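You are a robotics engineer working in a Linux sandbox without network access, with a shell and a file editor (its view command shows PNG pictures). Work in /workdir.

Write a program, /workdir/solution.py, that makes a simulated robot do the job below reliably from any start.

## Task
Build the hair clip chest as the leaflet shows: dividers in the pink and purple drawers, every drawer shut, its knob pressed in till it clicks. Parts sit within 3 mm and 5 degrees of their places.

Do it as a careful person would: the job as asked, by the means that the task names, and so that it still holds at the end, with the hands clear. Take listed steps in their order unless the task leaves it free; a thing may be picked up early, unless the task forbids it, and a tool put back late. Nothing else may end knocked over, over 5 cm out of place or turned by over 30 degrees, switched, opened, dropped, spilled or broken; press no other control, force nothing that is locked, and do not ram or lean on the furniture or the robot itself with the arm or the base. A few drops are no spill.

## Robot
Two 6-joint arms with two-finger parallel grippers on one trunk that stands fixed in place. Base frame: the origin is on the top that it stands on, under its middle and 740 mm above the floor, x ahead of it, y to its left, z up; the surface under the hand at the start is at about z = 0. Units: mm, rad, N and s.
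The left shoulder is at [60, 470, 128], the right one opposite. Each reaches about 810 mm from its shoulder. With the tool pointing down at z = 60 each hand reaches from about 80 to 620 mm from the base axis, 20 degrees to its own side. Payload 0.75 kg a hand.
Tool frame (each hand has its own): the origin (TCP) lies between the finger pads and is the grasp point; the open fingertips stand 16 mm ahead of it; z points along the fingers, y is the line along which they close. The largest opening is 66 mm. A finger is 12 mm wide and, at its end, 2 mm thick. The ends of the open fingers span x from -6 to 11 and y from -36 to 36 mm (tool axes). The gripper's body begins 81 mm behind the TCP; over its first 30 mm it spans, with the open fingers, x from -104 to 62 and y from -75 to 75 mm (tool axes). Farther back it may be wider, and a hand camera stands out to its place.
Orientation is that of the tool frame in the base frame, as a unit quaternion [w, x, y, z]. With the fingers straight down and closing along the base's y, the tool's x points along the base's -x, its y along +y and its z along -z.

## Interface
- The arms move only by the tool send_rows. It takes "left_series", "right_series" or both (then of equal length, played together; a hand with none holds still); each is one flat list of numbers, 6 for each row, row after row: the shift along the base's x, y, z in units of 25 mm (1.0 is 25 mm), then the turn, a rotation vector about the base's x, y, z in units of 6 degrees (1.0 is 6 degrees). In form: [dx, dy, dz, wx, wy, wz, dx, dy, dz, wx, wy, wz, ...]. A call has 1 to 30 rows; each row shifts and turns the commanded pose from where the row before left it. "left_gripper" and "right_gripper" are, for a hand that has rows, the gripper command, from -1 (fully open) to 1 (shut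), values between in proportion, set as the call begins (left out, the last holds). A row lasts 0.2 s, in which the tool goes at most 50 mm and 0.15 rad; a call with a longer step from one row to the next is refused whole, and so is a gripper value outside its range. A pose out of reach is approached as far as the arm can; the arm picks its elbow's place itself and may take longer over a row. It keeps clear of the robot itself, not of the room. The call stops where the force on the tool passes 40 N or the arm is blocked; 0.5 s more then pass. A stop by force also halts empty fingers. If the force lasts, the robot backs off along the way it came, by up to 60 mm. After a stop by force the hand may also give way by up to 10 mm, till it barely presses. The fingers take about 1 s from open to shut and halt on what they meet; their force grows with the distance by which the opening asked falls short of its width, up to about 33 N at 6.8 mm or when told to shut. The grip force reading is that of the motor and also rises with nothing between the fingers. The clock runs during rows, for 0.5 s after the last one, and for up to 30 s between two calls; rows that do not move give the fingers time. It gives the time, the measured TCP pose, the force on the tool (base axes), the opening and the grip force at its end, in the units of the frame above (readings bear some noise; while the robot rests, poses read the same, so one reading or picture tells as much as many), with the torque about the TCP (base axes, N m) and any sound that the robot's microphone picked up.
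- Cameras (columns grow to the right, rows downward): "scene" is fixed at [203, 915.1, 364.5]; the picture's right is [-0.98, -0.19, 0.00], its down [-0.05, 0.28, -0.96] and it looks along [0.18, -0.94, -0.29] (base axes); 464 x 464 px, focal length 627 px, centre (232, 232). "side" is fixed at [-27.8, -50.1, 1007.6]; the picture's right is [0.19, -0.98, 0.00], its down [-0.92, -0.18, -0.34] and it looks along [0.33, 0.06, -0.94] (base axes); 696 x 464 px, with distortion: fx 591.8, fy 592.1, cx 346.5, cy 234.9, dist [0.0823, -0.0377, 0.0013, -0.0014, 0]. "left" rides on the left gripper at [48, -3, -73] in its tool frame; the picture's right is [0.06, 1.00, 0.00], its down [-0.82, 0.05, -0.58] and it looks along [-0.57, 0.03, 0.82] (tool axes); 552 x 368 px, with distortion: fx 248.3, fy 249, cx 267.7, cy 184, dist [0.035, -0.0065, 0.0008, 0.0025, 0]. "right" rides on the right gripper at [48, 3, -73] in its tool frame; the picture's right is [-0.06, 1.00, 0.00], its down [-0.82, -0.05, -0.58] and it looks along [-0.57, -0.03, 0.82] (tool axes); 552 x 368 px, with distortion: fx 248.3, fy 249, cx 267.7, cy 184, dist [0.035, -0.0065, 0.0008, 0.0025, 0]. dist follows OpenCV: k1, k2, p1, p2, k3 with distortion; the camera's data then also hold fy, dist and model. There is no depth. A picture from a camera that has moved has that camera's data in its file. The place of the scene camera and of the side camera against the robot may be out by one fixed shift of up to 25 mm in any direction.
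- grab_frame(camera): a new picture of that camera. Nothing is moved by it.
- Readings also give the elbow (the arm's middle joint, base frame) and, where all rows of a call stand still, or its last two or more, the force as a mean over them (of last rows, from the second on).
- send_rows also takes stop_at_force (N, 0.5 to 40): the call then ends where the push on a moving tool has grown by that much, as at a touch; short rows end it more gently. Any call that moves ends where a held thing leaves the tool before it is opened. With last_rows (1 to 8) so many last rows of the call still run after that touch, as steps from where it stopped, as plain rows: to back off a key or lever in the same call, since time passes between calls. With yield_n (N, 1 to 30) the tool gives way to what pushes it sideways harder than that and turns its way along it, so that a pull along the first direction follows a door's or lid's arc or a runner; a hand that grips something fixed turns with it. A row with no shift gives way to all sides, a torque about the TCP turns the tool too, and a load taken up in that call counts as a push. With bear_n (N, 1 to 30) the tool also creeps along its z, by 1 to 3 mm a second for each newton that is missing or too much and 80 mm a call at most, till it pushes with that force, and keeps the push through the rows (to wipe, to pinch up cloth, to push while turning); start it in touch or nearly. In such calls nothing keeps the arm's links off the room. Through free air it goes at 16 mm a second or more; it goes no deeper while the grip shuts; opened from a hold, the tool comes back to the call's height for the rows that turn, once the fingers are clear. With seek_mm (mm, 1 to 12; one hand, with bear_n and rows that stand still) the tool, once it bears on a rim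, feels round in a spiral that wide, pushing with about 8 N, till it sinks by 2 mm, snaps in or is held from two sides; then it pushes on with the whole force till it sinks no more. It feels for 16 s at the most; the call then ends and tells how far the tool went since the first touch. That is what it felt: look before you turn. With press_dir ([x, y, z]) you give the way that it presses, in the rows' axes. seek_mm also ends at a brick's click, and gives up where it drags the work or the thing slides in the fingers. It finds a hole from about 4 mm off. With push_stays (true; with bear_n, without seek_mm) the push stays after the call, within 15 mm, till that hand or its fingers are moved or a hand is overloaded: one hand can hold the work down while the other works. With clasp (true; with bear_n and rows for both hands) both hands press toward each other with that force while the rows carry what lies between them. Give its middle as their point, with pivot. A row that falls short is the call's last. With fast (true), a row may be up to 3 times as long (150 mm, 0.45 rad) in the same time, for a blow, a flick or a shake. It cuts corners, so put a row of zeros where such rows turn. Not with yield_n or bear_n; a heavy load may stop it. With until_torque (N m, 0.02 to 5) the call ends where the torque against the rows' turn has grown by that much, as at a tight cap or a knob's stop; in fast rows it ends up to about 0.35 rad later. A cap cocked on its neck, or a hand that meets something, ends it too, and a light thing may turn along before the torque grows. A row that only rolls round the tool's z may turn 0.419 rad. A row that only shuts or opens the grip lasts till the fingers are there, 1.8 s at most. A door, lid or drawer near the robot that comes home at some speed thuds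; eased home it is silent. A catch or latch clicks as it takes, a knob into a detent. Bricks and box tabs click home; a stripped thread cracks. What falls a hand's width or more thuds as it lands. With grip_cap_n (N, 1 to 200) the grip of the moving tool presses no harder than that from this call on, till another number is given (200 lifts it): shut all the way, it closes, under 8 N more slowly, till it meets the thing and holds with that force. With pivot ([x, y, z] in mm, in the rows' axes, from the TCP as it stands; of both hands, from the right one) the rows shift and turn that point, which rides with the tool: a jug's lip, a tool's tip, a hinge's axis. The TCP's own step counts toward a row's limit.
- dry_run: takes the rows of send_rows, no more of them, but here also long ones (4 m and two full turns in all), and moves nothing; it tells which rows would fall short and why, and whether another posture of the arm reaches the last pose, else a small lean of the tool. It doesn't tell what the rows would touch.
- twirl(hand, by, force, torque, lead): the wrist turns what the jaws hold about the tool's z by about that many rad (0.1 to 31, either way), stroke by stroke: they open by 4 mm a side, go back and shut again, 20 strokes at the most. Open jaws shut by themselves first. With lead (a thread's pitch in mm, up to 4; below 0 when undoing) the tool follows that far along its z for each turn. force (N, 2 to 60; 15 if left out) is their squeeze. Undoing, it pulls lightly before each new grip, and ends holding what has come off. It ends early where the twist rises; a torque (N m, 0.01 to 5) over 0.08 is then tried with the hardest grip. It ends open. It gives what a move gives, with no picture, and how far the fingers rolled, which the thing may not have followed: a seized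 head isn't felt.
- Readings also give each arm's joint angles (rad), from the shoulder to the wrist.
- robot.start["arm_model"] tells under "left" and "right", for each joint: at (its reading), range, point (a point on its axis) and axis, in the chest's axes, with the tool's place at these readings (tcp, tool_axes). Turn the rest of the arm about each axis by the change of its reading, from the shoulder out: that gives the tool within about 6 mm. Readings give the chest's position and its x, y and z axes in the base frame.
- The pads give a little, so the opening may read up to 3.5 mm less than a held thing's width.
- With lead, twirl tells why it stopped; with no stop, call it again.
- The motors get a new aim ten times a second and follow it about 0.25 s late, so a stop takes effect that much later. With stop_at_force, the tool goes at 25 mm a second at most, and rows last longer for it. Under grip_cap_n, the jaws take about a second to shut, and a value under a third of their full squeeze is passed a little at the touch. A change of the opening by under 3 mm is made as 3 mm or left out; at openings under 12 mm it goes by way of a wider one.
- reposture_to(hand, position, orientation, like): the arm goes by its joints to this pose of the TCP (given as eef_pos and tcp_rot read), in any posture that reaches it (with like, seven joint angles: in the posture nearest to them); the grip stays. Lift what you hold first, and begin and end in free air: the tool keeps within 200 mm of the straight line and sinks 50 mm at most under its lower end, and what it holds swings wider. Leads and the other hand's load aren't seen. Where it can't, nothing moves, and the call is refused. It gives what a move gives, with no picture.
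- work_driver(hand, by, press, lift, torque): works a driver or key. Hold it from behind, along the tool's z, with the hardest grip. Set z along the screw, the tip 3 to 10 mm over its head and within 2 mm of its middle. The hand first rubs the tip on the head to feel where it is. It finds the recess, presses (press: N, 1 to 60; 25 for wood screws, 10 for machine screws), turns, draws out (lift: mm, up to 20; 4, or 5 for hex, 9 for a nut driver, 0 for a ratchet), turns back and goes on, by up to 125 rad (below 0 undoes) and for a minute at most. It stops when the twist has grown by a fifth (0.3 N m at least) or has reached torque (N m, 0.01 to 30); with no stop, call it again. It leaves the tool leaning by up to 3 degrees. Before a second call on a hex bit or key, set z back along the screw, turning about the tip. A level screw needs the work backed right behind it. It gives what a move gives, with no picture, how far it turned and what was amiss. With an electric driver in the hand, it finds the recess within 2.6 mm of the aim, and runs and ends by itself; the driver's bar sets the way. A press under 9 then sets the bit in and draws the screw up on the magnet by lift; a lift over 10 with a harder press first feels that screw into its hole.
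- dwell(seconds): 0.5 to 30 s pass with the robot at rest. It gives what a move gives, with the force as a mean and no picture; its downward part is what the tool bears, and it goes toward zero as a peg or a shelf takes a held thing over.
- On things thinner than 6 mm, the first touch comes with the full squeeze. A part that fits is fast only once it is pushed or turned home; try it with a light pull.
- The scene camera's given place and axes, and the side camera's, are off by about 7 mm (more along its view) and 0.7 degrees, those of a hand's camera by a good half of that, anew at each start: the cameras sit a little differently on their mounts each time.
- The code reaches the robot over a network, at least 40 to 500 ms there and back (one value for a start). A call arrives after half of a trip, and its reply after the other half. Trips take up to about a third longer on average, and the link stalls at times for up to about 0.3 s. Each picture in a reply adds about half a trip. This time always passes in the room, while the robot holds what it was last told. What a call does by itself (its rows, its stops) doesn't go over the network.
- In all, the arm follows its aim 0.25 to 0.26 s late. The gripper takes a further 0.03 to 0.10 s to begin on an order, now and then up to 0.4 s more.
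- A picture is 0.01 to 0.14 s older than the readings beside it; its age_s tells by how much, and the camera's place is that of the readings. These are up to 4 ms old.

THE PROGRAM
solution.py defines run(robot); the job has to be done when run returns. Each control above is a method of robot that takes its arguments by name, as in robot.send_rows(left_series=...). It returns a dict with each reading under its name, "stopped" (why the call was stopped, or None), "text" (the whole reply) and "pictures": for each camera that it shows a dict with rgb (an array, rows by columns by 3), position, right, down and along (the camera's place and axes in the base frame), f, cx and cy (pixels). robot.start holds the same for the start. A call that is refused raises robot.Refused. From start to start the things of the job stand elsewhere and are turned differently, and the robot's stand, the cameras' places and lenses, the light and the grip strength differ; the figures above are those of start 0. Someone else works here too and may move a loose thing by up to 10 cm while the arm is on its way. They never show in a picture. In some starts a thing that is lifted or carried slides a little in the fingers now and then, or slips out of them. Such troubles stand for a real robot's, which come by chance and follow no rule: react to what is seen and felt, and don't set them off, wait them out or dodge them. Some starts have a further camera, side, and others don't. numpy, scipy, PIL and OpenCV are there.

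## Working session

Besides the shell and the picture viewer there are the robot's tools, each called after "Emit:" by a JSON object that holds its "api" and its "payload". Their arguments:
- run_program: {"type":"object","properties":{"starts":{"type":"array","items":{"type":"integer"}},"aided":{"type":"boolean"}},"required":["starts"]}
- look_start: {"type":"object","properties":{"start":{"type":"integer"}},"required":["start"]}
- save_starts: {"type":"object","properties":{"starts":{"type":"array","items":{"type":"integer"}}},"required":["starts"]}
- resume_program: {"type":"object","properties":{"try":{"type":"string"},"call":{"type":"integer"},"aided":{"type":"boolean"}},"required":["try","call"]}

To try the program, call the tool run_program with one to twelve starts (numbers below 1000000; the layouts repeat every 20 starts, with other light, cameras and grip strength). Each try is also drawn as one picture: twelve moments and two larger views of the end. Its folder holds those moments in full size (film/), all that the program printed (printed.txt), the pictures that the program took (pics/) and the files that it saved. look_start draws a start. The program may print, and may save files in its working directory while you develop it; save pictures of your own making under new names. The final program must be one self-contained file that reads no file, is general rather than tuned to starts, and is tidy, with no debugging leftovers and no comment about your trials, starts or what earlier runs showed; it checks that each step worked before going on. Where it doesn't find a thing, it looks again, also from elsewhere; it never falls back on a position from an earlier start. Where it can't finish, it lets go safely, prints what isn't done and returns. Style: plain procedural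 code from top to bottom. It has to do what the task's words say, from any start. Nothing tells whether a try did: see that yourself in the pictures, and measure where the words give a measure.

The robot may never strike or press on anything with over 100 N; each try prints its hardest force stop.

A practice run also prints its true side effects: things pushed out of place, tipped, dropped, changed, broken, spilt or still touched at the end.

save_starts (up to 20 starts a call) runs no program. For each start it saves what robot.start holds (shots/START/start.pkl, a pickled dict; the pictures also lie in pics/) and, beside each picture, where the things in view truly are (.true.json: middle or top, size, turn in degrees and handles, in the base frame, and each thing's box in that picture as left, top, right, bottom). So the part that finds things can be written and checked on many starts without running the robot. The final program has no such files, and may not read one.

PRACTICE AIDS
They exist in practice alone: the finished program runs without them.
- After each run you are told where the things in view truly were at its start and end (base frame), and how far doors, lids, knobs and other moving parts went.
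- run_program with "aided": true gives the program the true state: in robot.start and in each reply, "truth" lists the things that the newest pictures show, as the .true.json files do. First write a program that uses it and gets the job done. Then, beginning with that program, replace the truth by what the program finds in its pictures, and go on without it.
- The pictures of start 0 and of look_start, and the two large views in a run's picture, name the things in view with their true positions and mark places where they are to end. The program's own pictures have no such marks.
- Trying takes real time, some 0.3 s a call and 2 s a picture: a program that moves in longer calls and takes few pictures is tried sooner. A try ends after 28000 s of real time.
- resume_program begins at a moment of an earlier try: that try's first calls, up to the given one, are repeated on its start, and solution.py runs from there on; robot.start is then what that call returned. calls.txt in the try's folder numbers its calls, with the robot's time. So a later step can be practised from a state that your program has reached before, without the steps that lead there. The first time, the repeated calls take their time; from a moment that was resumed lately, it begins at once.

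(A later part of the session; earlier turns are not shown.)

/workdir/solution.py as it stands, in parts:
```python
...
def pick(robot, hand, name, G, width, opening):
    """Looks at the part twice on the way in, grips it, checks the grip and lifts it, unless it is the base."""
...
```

Emit:
{"api": "run_program", "payload": {"starts": [191,211,235,236,237,238,239,240,241,242,243,244]}}

```text
start 191: the program ran to its end; ended at 1281 s after 692 calls; force stops 0; side effects: none; picture: runs/074_start191/film.png
truly, at the start (base frame, mm): clip chest base middle [338.0, 28.0, 32.0], turned -96.0 degrees; chest tier middle [257.0, 385.0, 27.0], turned -90.0 degrees; chest tier middle [389.0, 385.0, 27.0], turned -90.0 degrees; chest top middle [404.0, 228.0, 22.0], turned -90.0 degrees; purple chest drawer middle [381.0, -267.0, 21.0], turned -87.0 degrees; white drawer divider middle [316.0, 283.0, 19.0], turned 0.0 degrees; purple chest drawer middle [257.0, -188.0, 21.0], turned -87.0 degrees; white drawer divider middle [316.0, 248.0, 19.0], turned 0.0 degrees; green chest drawer middle [266.0, -360.0, 21.0], turned -87.0 degrees; green chest drawer middle [376.0, -182.0, 21.0], turned -87.0 degrees; pink chest drawer middle [261.0, -274.0, 21.0], turned -87.0 degrees; white drawer divider middle [316.0, 213.0, 19.0], turned 0.0 degrees; pink chest drawer middle [386.0, -353.0, 21.0], turned -87.0 degrees; white drawer divider middle [316.0, 178.0, 19.0], turned 0.0 degrees; drawer knob middle [225.0, 270.0, 16.0], turned 90.0 degrees; drawer knob middle [225.0, 230.0, 16.0], turned 90.0 degrees
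truly, at the end (base frame, mm): clip chest base middle [345.0, -2.0, 32.0], turned -91.0 degrees; chest tier middle [345.0, -2.0, 80.0], turned -91.0 degrees; chest tier middle [345.0, -2.0, 119.0], turned -91.0 degrees; chest top middle [345.0, -1.0, 153.0], turned -90.0 degrees; purple chest drawer middle [342.0, -34.0, 39.0], turned -91.0 degrees; white drawer divider middle [346.0, 30.0, 40.0], turned -91.0 degrees; purple chest drawer middle [342.0, 29.0, 39.0], turned -91.0 degrees; white drawer divider middle [345.0, -34.0, 40.0], turned -91.0 degrees; green chest drawer middle [342.0, -33.0, 78.0], turned -91.0 degrees; green chest drawer middle [343.0, 30.0, 78.0], turned -90.0 degrees; pink chest drawer middle [343.0, 30.0, 117.0], turned -91.0 degrees; white drawer divider middle [346.0, -34.0, 118.0], turned 89.0 degrees; pink chest drawer middle [343.0, -34.0, 117.0], turned -91.0 degrees; white drawer divider middle [346.0, 30.0, 118.0], turned 89.0 degrees; drawer knob middle [291.0, 31.0, 117.0], turned 89.0 degrees; drawer knob middle [291.0, 30.0, 78.0], turned 90.0 degrees

start 211: the program ran to its end; ended at 1575 s after 772 calls; force stops 0; side effects: none; picture: runs/074_start211/film.png
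truly, at the start (base frame, mm): clip chest base middle [338.0, 28.0, 32.0], turned -96.0 degrees; chest tier middle [257.0, 385.0, 27.0], turned -90.0 degrees; chest tier middle [389.0, 385.0, 27.0], turned -90.0 degrees; chest top middle [404.0, 228.0, 22.0], turned -90.0 degrees; purple chest drawer middle [381.0, -267.0, 21.0], turned -87.0 degrees; white drawer divider middle [316.0, 283.0, 19.0], turned 0.0 degrees; purple chest drawer middle [257.0, -188.0, 21.0], turned -87.0 degrees; white drawer divider middle [316.0, 248.0, 19.0], turned 0.0 degrees; green chest drawer middle [266.0, -360.0, 21.0], turned -87.0 degrees; green chest drawer middle [376.0, -182.0, 21.0], turned -87.0 degrees; pink chest drawer middle [261.0, -274.0, 21.0], turned -87.0 degrees; white drawer divider middle [316.0, 213.0, 19.0], turned 0.0 degrees; pink chest drawer middle [386.0, -353.0, 21.0], turned -87.0 degrees; white drawer divider middle [316.0, 178.0, 19.0], turned 0.0 degrees; drawer knob middle [225.0, 270.0, 16.0], turned 90.0 degrees; drawer knob middle [225.0, 230.0, 16.0], turned 90.0 degrees
truly, at the end (base frame, mm): clip chest base middle [345.0, -1.0, 32.0], turned -92.0 degrees; chest tier middle [346.0, -1.0, 119.0], turned -92.0 degrees; chest tier middle [345.0, -1.0, 80.0], turned -92.0 degrees; chest top middle [345.0, -1.0, 153.0], turned -92.0 degrees; purple chest drawer middle [342.0, -32.0, 39.0], turned -92.0 degrees; white drawer divider middle [345.0, -31.0, 118.0], turned 88.0 degrees; purple chest drawer middle [344.0, 31.0, 39.0], turned -92.0 degrees; white drawer divider middle [347.0, 32.0, 118.0], turned -92.0 degrees; green chest drawer middle [342.0, -32.0, 78.0], turned -93.0 degrees; green chest drawer middle [344.0, 31.0, 78.0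], turned -91.0 degrees; pink chest drawer middle [344.0, 31.0, 117.0], turned -92.0 degrees; pink chest drawer middle [342.0, -32.0, 117.0], turned -92.0 degrees; drawer knob middle [292.0, 33.0, 117.0], turned 88.0 degrees; drawer knob middle [292.0, 32.0, 78.0], turned 89.0 degrees; drawer knob middle [292.0, 32.0, 39.0], turned -92.0 degrees; drawer knob middle [290.0, -30.0, 117.0], turned -92.0 degrees
Trouble: base is not where it was

start 235: the program ran to its end; ended at 1492 s after 737 calls; force stops 0; side effects: none; picture: runs/074_start235/film.png
truly, at the start (base frame, mm): clip chest base middle [375.0, 14.0, 32.0], turned -23.0 degrees; chest tier middle [307.0, 385.0, 27.0], turned -90.0 degrees; chest tier middle [439.0, 385.0, 27.0], turned -90.0 degrees; chest top middle [454.0, 228.0, 22.0], turned -90.0 degrees; purple chest drawer middle [425.0, -235.0, 21.0], turned -91.0 degrees; white drawer divider middle [366.0, 283.0, 19.0], turned 0.0 degrees; purple chest drawer middle [307.0, -147.0, 21.0], turned -91.0 degrees; white drawer divider middle [366.0, 248.0, 19.0], turned 0.0 degrees; green chest drawer middle [304.0, -319.0, 21.0], turned -91.0 degrees; green chest drawer middle [427.0, -149.0, 21.0], turned -91.0 degrees; pink chest drawer middle [305.0, -233.0, 21.0], turned -91.0 degrees; white drawer divider middle [366.0, 213.0, 19.0], turned 0.0 degrees; pink chest drawer middle [424.0, -321.0, 21.0], turned -91.0 degrees; white drawer divider middle [366.0, 178.0, 19.0], turned 0.0 degrees; drawer knob middle [275.0, 270.0, 16.0], turned 90.0 degrees; drawer knob middle [275.0, 230.0, 16.0], turned 90.0 degrees
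truly, at the end (base frame, mm): clip chest base middle [347.0, 0.0, 32.0], turned -90.0 degrees; chest tier middle [347.0, 1.0, 80.0], turned -90.0 degrees; chest tier middle [347.0, 1.0, 119.0], turned -90.0 degrees; chest top middle [347.0, 1.0, 153.0], turned -90.0 degrees; purple chest drawer middle [344.0, -31.0, 39.0], turned -90.0 degrees; purple chest drawer middle [344.0, 33.0, 39.0], turned -90.0 degrees; green chest drawer middle [345.0, -31.0, 78.0], turned -90.0 degrees; green chest drawer middle [345.0, 33.0, 78.0], turned -90.0 degrees; pink chest drawer middle [345.0, 33.0, 117.0], turned -90.0 degrees; pink chest drawer middle [345.0, -30.0, 117.0], turned -90.0 degrees; white drawer divider middle [347.0, 33.0, 40.0], turned -90.0 degrees; drawer knob middle [293.0, -30.0, 117.0], turned -90.0 degrees; drawer knob middle [293.0, -31.0, 78.0], turned 90.0 degrees; drawer knob middle [292.0, -32.0, 39.0], turned 90.0 degrees; drawer knob middle [293.0, 32.0, 117.0], turned -90.0 degrees; drawer knob middle [293.0, 32.0, 78.0], turned 90.0 degrees

start 236: the program ran to its end; ended at 1350 s after 718 calls; force stops 0; side effects: none; picture: runs/074_start236/film.png
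truly, at the start (base frame, mm): clip chest base middle [407.0, 51.0, 32.0], turned -2.0 degrees; chest tier middle [307.0, 385.0, 27.0], turned -90.0 degrees; chest tier middle [439.0, 385.0, 27.0], turned -90.0 degrees; chest top middle [454.0, 228.0, 22.0], turned -90.0 degrees; purple chest drawer middle [432.0, -260.0, 21.0], turned -91.0 degrees; white drawer divider middle [366.0, 283.0, 19.0], turned 0.0 degrees; purple chest drawer middle [313.0, -173.0, 21.0], turned -91.0 degrees; white drawer divider middle [366.0, 248.0, 19.0], turned 0.0 degrees; green chest drawer middle [311.0, -345.0, 21.0], turned -91.0 degrees; green chest drawer middle [433.0, -174.0, 21.0], turned -91.0 degrees; pink chest drawer middle [312.0, -259.0, 21.0], turned -91.0 degrees; white drawer divider middle [366.0, 213.0, 19.0], turned 0.0 degrees; pink chest drawer middle [431.0, -346.0, 21.0], turned -91.0 degrees; white drawer divider middle [366.0, 178.0, 19.0], turned 0.0 degrees; drawer knob middle [275.0, 270.0, 16.0], turned 90.0 degrees; drawer knob middle [275.0, 230.0, 16.0], turned 90.0 degrees
truly, at the end (base frame, mm): clip chest base middle [337.0, -1.0, 32.0], turned -89.0 degrees; chest tier middle [338.0, -1.0, 80.0], turned -89.0 degrees; chest tier middle [338.0, -1.0, 119.0], turned -89.0 degrees; chest top middle [338.0, -1.0, 153.0], turned -89.0 degrees; purple chest drawer middle [336.0, -33.0, 39.0], turned -89.0 degrees; purple chest drawer middle [335.0, 31.0, 39.0], turned -89.0 degrees; white drawer divider middle [338.0, 32.0, 118.0], turned -88.0 degrees; green chest drawer middle [336.0, -32.0, 78.0], turned -89.0 degrees; green chest drawer middle [335.0, 31.0, 78.0], turned -89.0 degrees; pink chest drawer middle [335.0, 31.0, 117.0],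 turned -89.0 degrees; white drawer divider middle [338.0, -33.0, 40.0], turned 91.0 degrees; pink chest drawer middle [336.0, -32.0, 117.0], turned -89.0 degrees; white drawer divider middle [338.0, 31.0, 40.0], turned 91.0 degrees; drawer knob middle [284.0, -33.0, 117.0], turned 91.0 degrees; drawer knob middle [284.0, -33.0, 78.0], turned 91.0 degrees; drawer knob middle [284.0, -34.0, 39.0], turned 91.0 degrees

start 237: the program ran to its end; ended at 1655 s after 773 calls; force stops 0; side effects: none; picture: runs/074_start237/film.png
truly, at the start (base frame, mm): clip chest base middle [402.0, -74.0, 32.0], turned -100.0 degrees; chest tier middle [307.0, 285.0, 27.0], turned -90.0 degrees; chest tier middle [439.0, 285.0, 27.0], turned -90.0 degrees; chest top middle [454.0, 128.0, 22.0], turned -90.0 degrees; purple chest drawer middle [430.0, -373.0, 21.0], turned -89.0 degrees; white drawer divider middle [366.0, 183.0, 19.0], turned 0.0 degrees; purple chest drawer middle [308.0, -290.0, 21.0], turned -89.0 degrees; white drawer divider middle [366.0, 148.0, 19.0], turned 0.0 degrees; green chest drawer middle [312.0, -461.0, 21.0], turned -89.0 degrees; green chest drawer middle [428.0, -287.0, 21.0], turned -89.0 degrees; pink chest drawer middle [310.0, -376.0, 21.0], turned -89.0 degrees; white drawer divider middle [366.0, 113.0, 19.0], turned 0.0 degrees; pink chest drawer middle [432.0, -459.0, 21.0], turned -89.0 degrees; white drawer divider middle [366.0, 78.0, 19.0], turned 0.0 degrees; drawer knob middle [275.0, 170.0, 16.0], turned 90.0 degrees; drawer knob middle [275.0, 130.0, 16.0], turned 90.0 degrees
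truly, at the end (base frame, mm): clip chest base middle [332.0, -57.0, 32.0], turned -106.0 degrees; chest tier middle [332.0, -57.0, 80.0], turned -106.0 degrees; chest tier middle [332.0, -57.0, 119.0], turned -106.0 degrees; chest top middle [331.0, -57.0, 153.0], turned -106.0 degrees; purple chest drawer middle [321.0, -86.0, 39.0], turned -106.0 degrees; white drawer divider middle [324.0, -87.0, 118.0], turned 74.0 degrees; purple chest drawer middle [339.0, -25.0, 39.0], turned -106.0 degrees; white drawer divider middle [341.0, -27.0, 118.0], turned 74.0 degrees; green chest drawer middle [322.0, -86.0, 78.0], turned -106.0 degrees; green chest drawer middle [339.0, -25.0, 78.0], turned -106.0 degrees; pink chest drawer middle [338.0, -26.0, 117.0], turned -106.0 degrees; white drawer divider middle [324.0, -87.0, 40.0], turned 74.0 degrees; pink chest drawer middle [321.0, -86.0, 117.0], turned -106.0 degrees; white drawer divider middle [342.0, -26.0, 40.0], turned 74.0 degrees; drawer knob middle [271.0, -72.0, 117.0], turned -106.0 degrees; drawer knob middle [272.0, -72.0, 78.0], turned -106.0 degrees
Trouble: stopped in row 13 (right hand): the held thing left the tool; the commanded pose is now the measured one

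start 238: the program ran to its end; ended at 1224 s after 660 calls; force stops 0; side effects: none; picture: runs/074_start238/film.png
truly, at the start (base frame, mm): clip chest base middle [360.0, 8.0, 32.0], turned -154.0 degrees; chest tier middle [307.0, 385.0, 27.0], turned -90.0 degrees; chest tier middle [439.0, 385.0, 27.0], turned -90.0 degrees; chest top middle [454.0, 228.0, 22.0], turned -90.0 degrees; purple chest drawer middle [431.0, -245.0, 21.0], turned -86.0 degrees; white drawer divider middle [366.0, 283.0, 19.0], turned 0.0 degrees; purple chest drawer middle [304.0, -169.0, 21.0], turned -86.0 degrees; white drawer divider middle [366.0, 248.0, 19.0], turned 0.0 degrees; green chest drawer middle [318.0, -340.0, 21.0], turned -86.0 degrees; green chest drawer middle [424.0, -159.0, 21.0], turned -86.0 degrees; pink chest drawer middle [311.0, -254.0, 21.0], turned -86.0 degrees; white drawer divider middle [366.0, 213.0, 19.0], turned 0.0 degrees; pink chest drawer middle [438.0, -331.0, 21.0], turned -86.0 degrees; white drawer divider middle [366.0, 178.0, 19.0], turned 0.0 degrees; drawer knob middle [275.0, 270.0, 16.0], turned 90.0 degrees; drawer knob middle [275.0, 230.0, 16.0], turned 90.0 degrees
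truly, at the end (base frame, mm): clip chest base middle [344.0, -1.0, 32.0], turned -90.0 degrees; chest tier middle [344.0, -2.0, 80.0], turned -90.0 degrees; chest tier middle [344.0, -2.0, 119.0], turned -90.0 degrees; chest top middle [343.0, -2.0, 153.0], turned -90.0 degrees; purple chest drawer middle [342.0, -33.0, 39.0], turned -90.0 degrees; white drawer divider middle [344.0, -33.0, 118.0], turned 90.0 degrees; purple chest drawer middle [342.0, 30.0, 39.0], turned -90.0 degrees; white drawer divider middle [345.0, 31.0, 118.0], turned 90.0 degrees; green chest drawer middle [342.0, -33.0, 78.0], turned -90.0 degrees; green chest drawer middle [342.0, 30.0, 78.0], turned -90.0 degrees; pink chest drawer middle [342.0, 30.0, 117.0], turned -90.0 degrees; white drawer divider middle [345.0, -33.0, 40.0], turned -90.0 degrees; pink chest drawer middle [341.0, -33.0, 117.0], turned -90.0 degrees; white drawer divider middle [345.0, 31.0, 40.0], turned 90.0 degrees; drawer knob middle [289.0, -33.0, 117.0], turned 90.0 degrees; drawer knob middle [290.0, -33.0, 78.0], turned -90.0 degrees
Trouble: tier 2 is not where it was

start 239: the program ran to its end; ended at 1445 s after 684 calls; force stops 0; side effects: none; picture: runs/074_start239/film.png
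truly, at the start (base frame, mm): clip chest base middle [398.0, 28.0, 32.0], turned -96.0 degrees; chest tier middle [307.0, 385.0, 27.0], turned -90.0 degrees; chest tier middle [439.0, 385.0, 27.0], turned -90.0 degrees; chest top middle [454.0, 228.0, 22.0], turned -90.0 degrees; purple chest drawer middle [434.0, -237.0, 21.0], turned -88.0 degrees; white drawer divider middle [366.0, 283.0, 19.0], turned 0.0 degrees; purple chest drawer middle [312.0, -155.0, 21.0], turned -88.0 degrees; white drawer divider middle [366.0, 248.0, 19.0], turned 0.0 degrees; green chest drawer middle [317.0, -327.0, 21.0], turned -88.0 degrees; green chest drawer middle [432.0, -151.0, 21.0], turned -88.0 degrees; pink chest drawer middle [314.0, -241.0, 21.0], turned -88.0 degrees; white drawer divider middle [366.0, 213.0, 19.0], turned 0.0 degrees; pink chest drawer middle [437.0, -323.0, 21.0], turned -88.0 degrees; white drawer divider middle [366.0, 178.0, 19.0], turned 0.0 degrees; drawer knob middle [275.0, 270.0, 16.0], turned 90.0 degrees; drawer knob middle [275.0, 230.0, 16.0], turned 90.0 degrees
truly, at the end (base frame, mm): clip chest base middle [357.0, 2.0, 32.0], turned -94.0 degrees; chest tier middle [356.0, 1.0, 80.0], turned -94.0 degrees; chest tier middle [356.0, 1.0, 119.0], turned -94.0 degrees; chest top middle [355.0, 1.0, 153.0], turned -94.0 degrees; purple chest drawer middle [352.0, -30.0, 39.0], turned -93.0 degrees; white drawer divider middle [354.0, -30.0, 118.0], turned 87.0 degrees; purple chest drawer middle [356.0, 33.0, 39.0], turned -94.0 degrees; white drawer divider middle [359.0, 33.0, 118.0], turned 87.0 degrees; green chest drawer middle [351.0, -30.0, 78.0], turned -94.0 degrees; green chest drawer middle [356.0, 33.0, 78.0],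 turned -93.0 degrees; pink chest drawer middle [356.0, 33.0, 117.0], turned -94.0 degrees; white drawer divider middle [355.0, -29.0, 40.0], turned -92.0 degrees; pink chest drawer middle [351.0, -30.0, 117.0], turned -93.0 degrees; white drawer divider middle [359.0, 33.0, 40.0], turned 86.0 degrees; drawer knob middle [300.0, -27.0, 117.0], turned 87.0 degrees; drawer knob middle [300.0, -26.0, 78.0], turned 86.0 degrees

start 240: the program ran to its end; ended at 1295 s after 682 calls; force stops 0; side effects: none; picture: runs/074_start240/film.png
truly, at the start (base frame, mm): clip chest base middle [416.0, 26.0, 32.0], turned 11.0 degrees; chest tier middle [307.0, 385.0, 27.0], turned -90.0 degrees; chest tier middle [439.0, 385.0, 27.0], turned -90.0 degrees; chest top middle [454.0, 228.0, 22.0], turned -90.0 degrees; purple chest drawer middle [428.0, -230.0, 21.0], turned -90.0 degrees; white drawer divider middle [366.0, 283.0, 19.0], turned 0.0 degrees; purple chest drawer middle [308.0, -144.0, 21.0], turned -90.0 degrees; white drawer divider middle [366.0, 248.0, 19.0], turned 0.0 degrees; green chest drawer middle [308.0, -316.0, 21.0], turned -90.0 degrees; green chest drawer middle [428.0, -144.0, 21.0], turned -90.0 degrees; pink chest drawer middle [308.0, -230.0, 21.0], turned -90.0 degrees; white drawer divider middle [366.0, 213.0, 19.0], turned 0.0 degrees; pink chest drawer middle [428.0, -316.0, 21.0], turned -90.0 degrees; white drawer divider middle [366.0, 178.0, 19.0], turned 0.0 degrees; drawer knob middle [275.0, 270.0, 16.0], turned 90.0 degrees; drawer knob middle [275.0, 230.0, 16.0], turned 90.0 degrees
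truly, at the end (base frame, mm): clip chest base middle [348.0, -4.0, 32.0], turned -90.0 degrees; chest tier middle [349.0, -3.0, 80.0], turned -90.0 degrees; chest tier middle [349.0, -3.0, 119.0], turned -90.0 degrees; chest top middle [349.0, -3.0, 153.0], turned -90.0 degrees; purple chest drawer middle [346.0, -35.0, 39.0], turned -89.0 degrees; white drawer divider middle [350.0, -34.0, 118.0], turned 90.0 degrees; purple chest drawer middle [346.0, 28.0, 39.0], turned -90.0 degrees; white drawer divider middle [349.0, 29.0, 118.0], turned 90.0 degrees; green chest drawer middle [346.0, -35.0, 78.0], turned -89.0 degrees; green chest drawer middle [347.0, 29.0, 78.0], turned -90.0 degrees; pink chest drawer middle [347.0, 29.0, 117.0], turned -90.0 degrees; white drawer divider middle [349.0, -34.0, 40.0], turned 90.0 degrees; pink chest drawer middle [347.0, -34.0, 117.0], turned -90.0 degrees; white drawer divider middle [349.0, 28.0, 40.0], turned -90.0 degrees; drawer knob middle [295.0, -34.0, 117.0], turned 90.0 degrees; drawer knob middle [295.0, -35.0, 78.0], turned -89.0 degrees

start 241: the program ran to its end; ended at 1548 s after 785 calls; force stops 0; side effects: none; picture: runs/074_start241/film.png
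truly, at the start (base frame, mm): clip chest base middle [383.0, 27.0, 32.0], turned -76.0 degrees; chest tier middle [307.0, 385.0, 27.0], turned -90.0 degrees; chest tier middle [439.0, 385.0, 27.0], turned -90.0 degrees; chest top middle [454.0, 228.0, 22.0], turned -90.0 degrees; purple chest drawer middle [431.0, -227.0, 21.0], turned -89.0 degrees; white drawer divider middle [366.0, 283.0, 19.0], turned 0.0 degrees; purple chest drawer middle [309.0, -143.0, 21.0], turned -89.0 degrees; white drawer divider middle [366.0, 248.0, 19.0], turned 0.0 degrees; green chest drawer middle [312.0, -315.0, 21.0], turned -89.0 degrees; green chest drawer middle [429.0, -141.0, 21.0], turned -89.0 degrees; pink chest drawer middle [311.0, -229.0, 21.0], turned -89.0 degrees; white drawer divider middle [366.0, 213.0, 19.0], turned 0.0 degrees; pink chest drawer middle [432.0, -313.0, 21.0], turned -89.0 degrees; white drawer divider middle [366.0, 178.0, 19.0], turned 0.0 degrees; drawer knob middle [275.0, 270.0, 16.0], turned 90.0 degrees; drawer knob middle [275.0, 230.0, 16.0], turned 90.0 degrees
truly, at the end (base frame, mm): clip chest base middle [344.0, 0.0, 32.0], turned -90.0 degrees; chest tier middle [344.0, 0.0, 80.0], turned -90.0 degrees; chest tier middle [344.0, 0.0, 119.0], turned -90.0 degrees; chest top middle [344.0, 0.0, 153.0], turned -90.0 degrees; purple chest drawer middle [342.0, -31.0, 39.0], turned -90.0 degrees; purple chest drawer middle [342.0, 31.0, 39.0], turned -89.0 degrees; white drawer divider middle [345.0, 32.0, 118.0], turned -89.0 degrees; green chest drawer middle [342.0, -31.0, 78.0], turned -90.0 degrees; green chest drawer middle [341.0, 32.0, 78.0], turned -90.0 degrees; pink chest drawer middle [342.0, 32.0, 117.0], turned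 -89.0 degrees; white drawer divider middle [345.0, -32.0, 40.0], turned 91.0 degrees; pink chest drawer middle [342.0, -31.0, 117.0], turned -89.0 degrees; white drawer divider middle [345.0, 32.0, 40.0], turned -89.0 degrees; drawer knob middle [290.0, -32.0, 117.0], turned -89.0 degrees; drawer knob middle [290.0, -31.0, 78.0], turned -90.0 degrees; drawer knob middle [290.0, -32.0, 39.0], turned -90.0 degrees
Trouble: divider 4 can't be lined up
Trouble: knob 6 can't be lined up

start 242: the program ran to its end; ended at 1245 s after 676 calls; force stops 0; side effects: none; picture: runs/074_start242/film.png
truly, at the start (base frame, mm): clip chest base middle [370.0, 22.0, 32.0], turned -113.0 degrees; chest tier middle [307.0, 385.0, 27.0], turned -90.0 degrees; chest tier middle [439.0, 385.0, 27.0], turned -90.0 degrees; chest top middle [454.0, 228.0, 22.0], turned -90.0 degrees; purple chest drawer middle [439.0, -238.0, 21.0], turned -90.0 degrees; white drawer divider middle [366.0, 283.0, 19.0], turned 0.0 degrees; purple chest drawer middle [319.0, -152.0, 21.0], turned -90.0 degrees; white drawer divider middle [366.0, 248.0, 19.0], turned 0.0 degrees; green chest drawer middle [319.0, -324.0, 21.0], turned -90.0 degrees; green chest drawer middle [439.0, -152.0, 21.0], turned -90.0 degrees; pink chest drawer middle [319.0, -238.0, 21.0], turned -90.0 degrees; white drawer divider middle [366.0, 213.0, 19.0], turned 0.0 degrees; pink chest drawer middle [439.0, -324.0, 21.0], turned -90.0 degrees; white drawer divider middle [366.0, 178.0, 19.0], turned 0.0 degrees; drawer knob middle [275.0, 270.0, 16.0], turned 90.0 degrees; drawer knob middle [275.0, 230.0, 16.0], turned 90.0 degrees
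truly, at the end (base frame, mm): clip chest base middle [350.0, -2.0, 32.0], turned -91.0 degrees; chest tier middle [350.0, -1.0, 80.0], turned -91.0 degrees; chest tier middle [351.0, -1.0, 119.0], turned -91.0 degrees; chest top middle [351.0, -1.0, 153.0], turned -91.0 degrees; purple chest drawer middle [347.0, -33.0, 39.0], turned -91.0 degrees; purple chest drawer middle [348.0, 30.0, 39.0], turned -91.0 degrees; green chest drawer middle [347.0, -33.0, 78.0], turned -91.0 degrees; green chest drawer middle [349.0, 31.0, 78.0], turned -91.0 degrees; pink chest drawer middle [349.0, 30.0, 117.0], turned -91.0 degrees; white drawer divider middle [350.0, -33.0, 40.0], turned 90.0 degrees; pink chest drawer middle [348.0, -33.0, 117.0], turned -91.0 degrees; white drawer divider middle [351.0, 30.0, 40.0], turned -90.0 degrees; drawer knob middle [296.0, -32.0, 117.0], turned 89.0 degrees; drawer knob middle [295.0, -32.0, 78.0], turned 89.0 degrees; drawer knob middle [295.0, -32.0, 39.0], turned -91.0 degrees; drawer knob middle [297.0, 31.0, 117.0], turned 89.0 degrees

start 243: the program ran to its end; ended at 1322 s after 707 calls; force stops 0; side effects: none; picture: runs/074_start243/film.png
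truly, at the start (base frame, mm): clip chest base middle [403.0, 18.0, 32.0], turned -83.0 degrees; chest tier middle [307.0, 385.0, 27.0], turned -90.0 degrees; chest tier middle [439.0, 385.0, 27.0], turned -90.0 degrees; chest top middle [454.0, 228.0, 22.0], turned -90.0 degrees; purple chest drawer middle [426.0, -240.0, 21.0], turned -95.0 degrees; white drawer divider middle [366.0, 283.0, 19.0], turned 0.0 degrees; purple chest drawer middle [314.0, -144.0, 21.0], turned -95.0 degrees; white drawer divider middle [366.0, 248.0, 19.0], turned 0.0 degrees; green chest drawer middle [299.0, -316.0, 21.0], turned -95.0 degrees; green chest drawer middle [434.0, -155.0, 21.0], turned -95.0 degrees; pink chest drawer middle [307.0, -230.0, 21.0], turned -95.0 degrees; white drawer divider middle [366.0, 213.0, 19.0], turned 0.0 degrees; pink chest drawer middle [419.0, -326.0, 21.0], turned -95.0 degrees; white drawer divider middle [366.0, 178.0, 19.0], turned 0.0 degrees; drawer knob middle [275.0, 270.0, 16.0], turned 90.0 degrees; drawer knob middle [275.0, 230.0, 16.0], turned 90.0 degrees
truly, at the end (base frame, mm): clip chest base middle [346.0, -3.0, 32.0], turned -90.0 degrees; chest tier middle [346.0, -3.0, 80.0], turned -90.0 degrees; chest tier middle [346.0, -2.0, 119.0], turned -90.0 degrees; chest top middle [345.0, -2.0, 153.0], turned -90.0 degrees; purple chest drawer middle [343.0, -34.0, 39.0], turned -90.0 degrees; white drawer divider middle [346.0, -34.0, 118.0], turned -90.0 degrees; purple chest drawer middle [343.0, 29.0, 39.0], turned -90.0 degrees; white drawer divider middle [347.0, 30.0, 118.0], turned -89.0 degrees; green chest drawer middle [344.0, -34.0, 78.0], turned -90.0 degrees; green chest drawer middle [343.0, 29.0, 78.0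], turned -90.0 degrees; pink chest drawer middle [343.0, 30.0, 117.0], turned -90.0 degrees; white drawer divider middle [346.0, -34.0, 40.0], turned 90.0 degrees; pink chest drawer middle [343.0, -34.0, 117.0], turned -90.0 degrees; white drawer divider middle [346.0, 29.0, 40.0], turned -90.0 degrees; drawer knob middle [291.0, -34.0, 117.0], turned -90.0 degrees; drawer knob middle [292.0, -34.0, 78.0], turned -90.0 degrees
Trouble: green 2 is not where it was

start 244: the program ran to its end; ended at 1253 s after 652 calls; force stops 0; side effects: none; picture: runs/074_start244/film.png
truly, at the start (base frame, mm): clip chest base middle [401.0, 36.0, 32.0], turned -166.0 degrees; chest tier middle [307.0, 385.0, 27.0], turned -90.0 degrees; chest tier middle [439.0, 385.0, 27.0], turned -90.0 degrees; chest top middle [454.0, 228.0, 22.0], turned -90.0 degrees; purple chest drawer middle [435.0, -258.0, 21.0], turned -88.0 degrees; white drawer divider middle [366.0, 283.0, 19.0], turned 0.0 degrees; purple chest drawer middle [312.0, -176.0, 21.0], turned -88.0 degrees; white drawer divider middle [366.0, 248.0, 19.0], turned 0.0 degrees; green chest drawer middle [318.0, -348.0, 21.0], turned -88.0 degrees; green chest drawer middle [432.0, -172.0, 21.0], turned -88.0 degrees; pink chest drawer middle [315.0, -262.0, 21.0], turned -88.0 degrees; white drawer divider middle [366.0, 213.0, 19.0], turned 0.0 degrees; pink chest drawer middle [438.0, -344.0, 21.0], turned -88.0 degrees; white drawer divider middle [366.0, 178.0, 19.0], turned 0.0 degrees; drawer knob middle [275.0, 270.0, 16.0], turned 90.0 degrees; drawer knob middle [275.0, 230.0, 16.0], turned 90.0 degrees
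truly, at the end (base frame, mm): clip chest base middle [345.0, 0.0, 32.0], turned -91.0 degrees; chest tier middle [345.0, 1.0, 80.0], turned -91.0 degrees; chest tier middle [346.0, 1.0, 119.0], turned -91.0 degrees; chest top middle [345.0, 1.0, 153.0], turned -91.0 degrees; purple chest drawer middle [342.0, -31.0, 39.0], turned -91.0 degrees; white drawer divider middle [346.0, -30.0, 118.0], turned -91.0 degrees; purple chest drawer middle [343.0, 32.0, 39.0], turned -91.0 degrees; white drawer divider middle [347.0, 33.0, 118.0], turned -90.0 degrees; green chest drawer middle [342.0, -31.0, 78.0], turned -91.0 degrees; green chest drawer middle [344.0, 32.0, 78.0], turned -91.0 degrees; pink chest drawer middle [344.0, 32.0, 117.0], turned -91.0 degrees; white drawer divider middle [345.0, -31.0, 40.0], turned 89.0 degrees; pink chest drawer middle [343.0, -31.0, 117.0], turned -91.0 degrees; white drawer divider middle [347.0, 33.0, 40.0], turned -91.0 degrees; drawer knob middle [291.0, -30.0, 117.0], turned 89.0 degrees; drawer knob middle [290.0, -30.0, 78.0], turned -91.0 degrees
```

```bash
cd /workdir && cmp solution.py final_072.py && echo same && grep -H "Not done\|could not" runs/074_*/printed.txt; ls runs/074_start235 runs/074_start235/film | head -30; python3 - <<'E'
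import cv2,glob,numpy as np
ds=sorted(glob.glob('runs/074_*'))
def sheet(pick,size,out):
    T=[]
    for d in ds:
        im=cv2.resize(pick(d),size,interpolation=cv2.INTER_AREA);cv2.putText(im,d[-3:],(5,20),0,0.7,(0,0,255),2);T.append(im)
    cv2.imwrite(out,np.vstack([np.hstack(T[i:i+4]) for i in range(0,12,4)]))
sheet(lambda d:cv2.imread(sorted(glob.glob(d+'/pics/*_left.png'))[-1]),(460,306),'v/a.jpg')
print([cv2.imread(f).shape for f in sorted(glob.glob(ds[0]+'/film/*'))[-2:]], sorted(glob.glob(ds[0]+'/film/*'))[-3:])
sheet(lambda d:cv2.imread(sorted(glob.glob(d+'/film/*'))[-1]),(480,360),'v/b.jpg')
E
```

```text
same
runs/074_start235:
calls.txt
film
film.png
pics
printed.txt
solution.py

runs/074_start235/film:
00_0s.png
01_58s.png
02_118s.png
03_169s.png
04_241s.png
05_340s.png
06_535s.png
07_735s.png
08_907s.png
09_1064s.png
10_1313s.png
11_1492s.png
[(400, 640, 3), (400, 640, 3)] ['runs/074_start191/film/09_968s.png', 'runs/074_start191/film/10_1132s.png', 'runs/074_start191/film/11_1281s.png']
```

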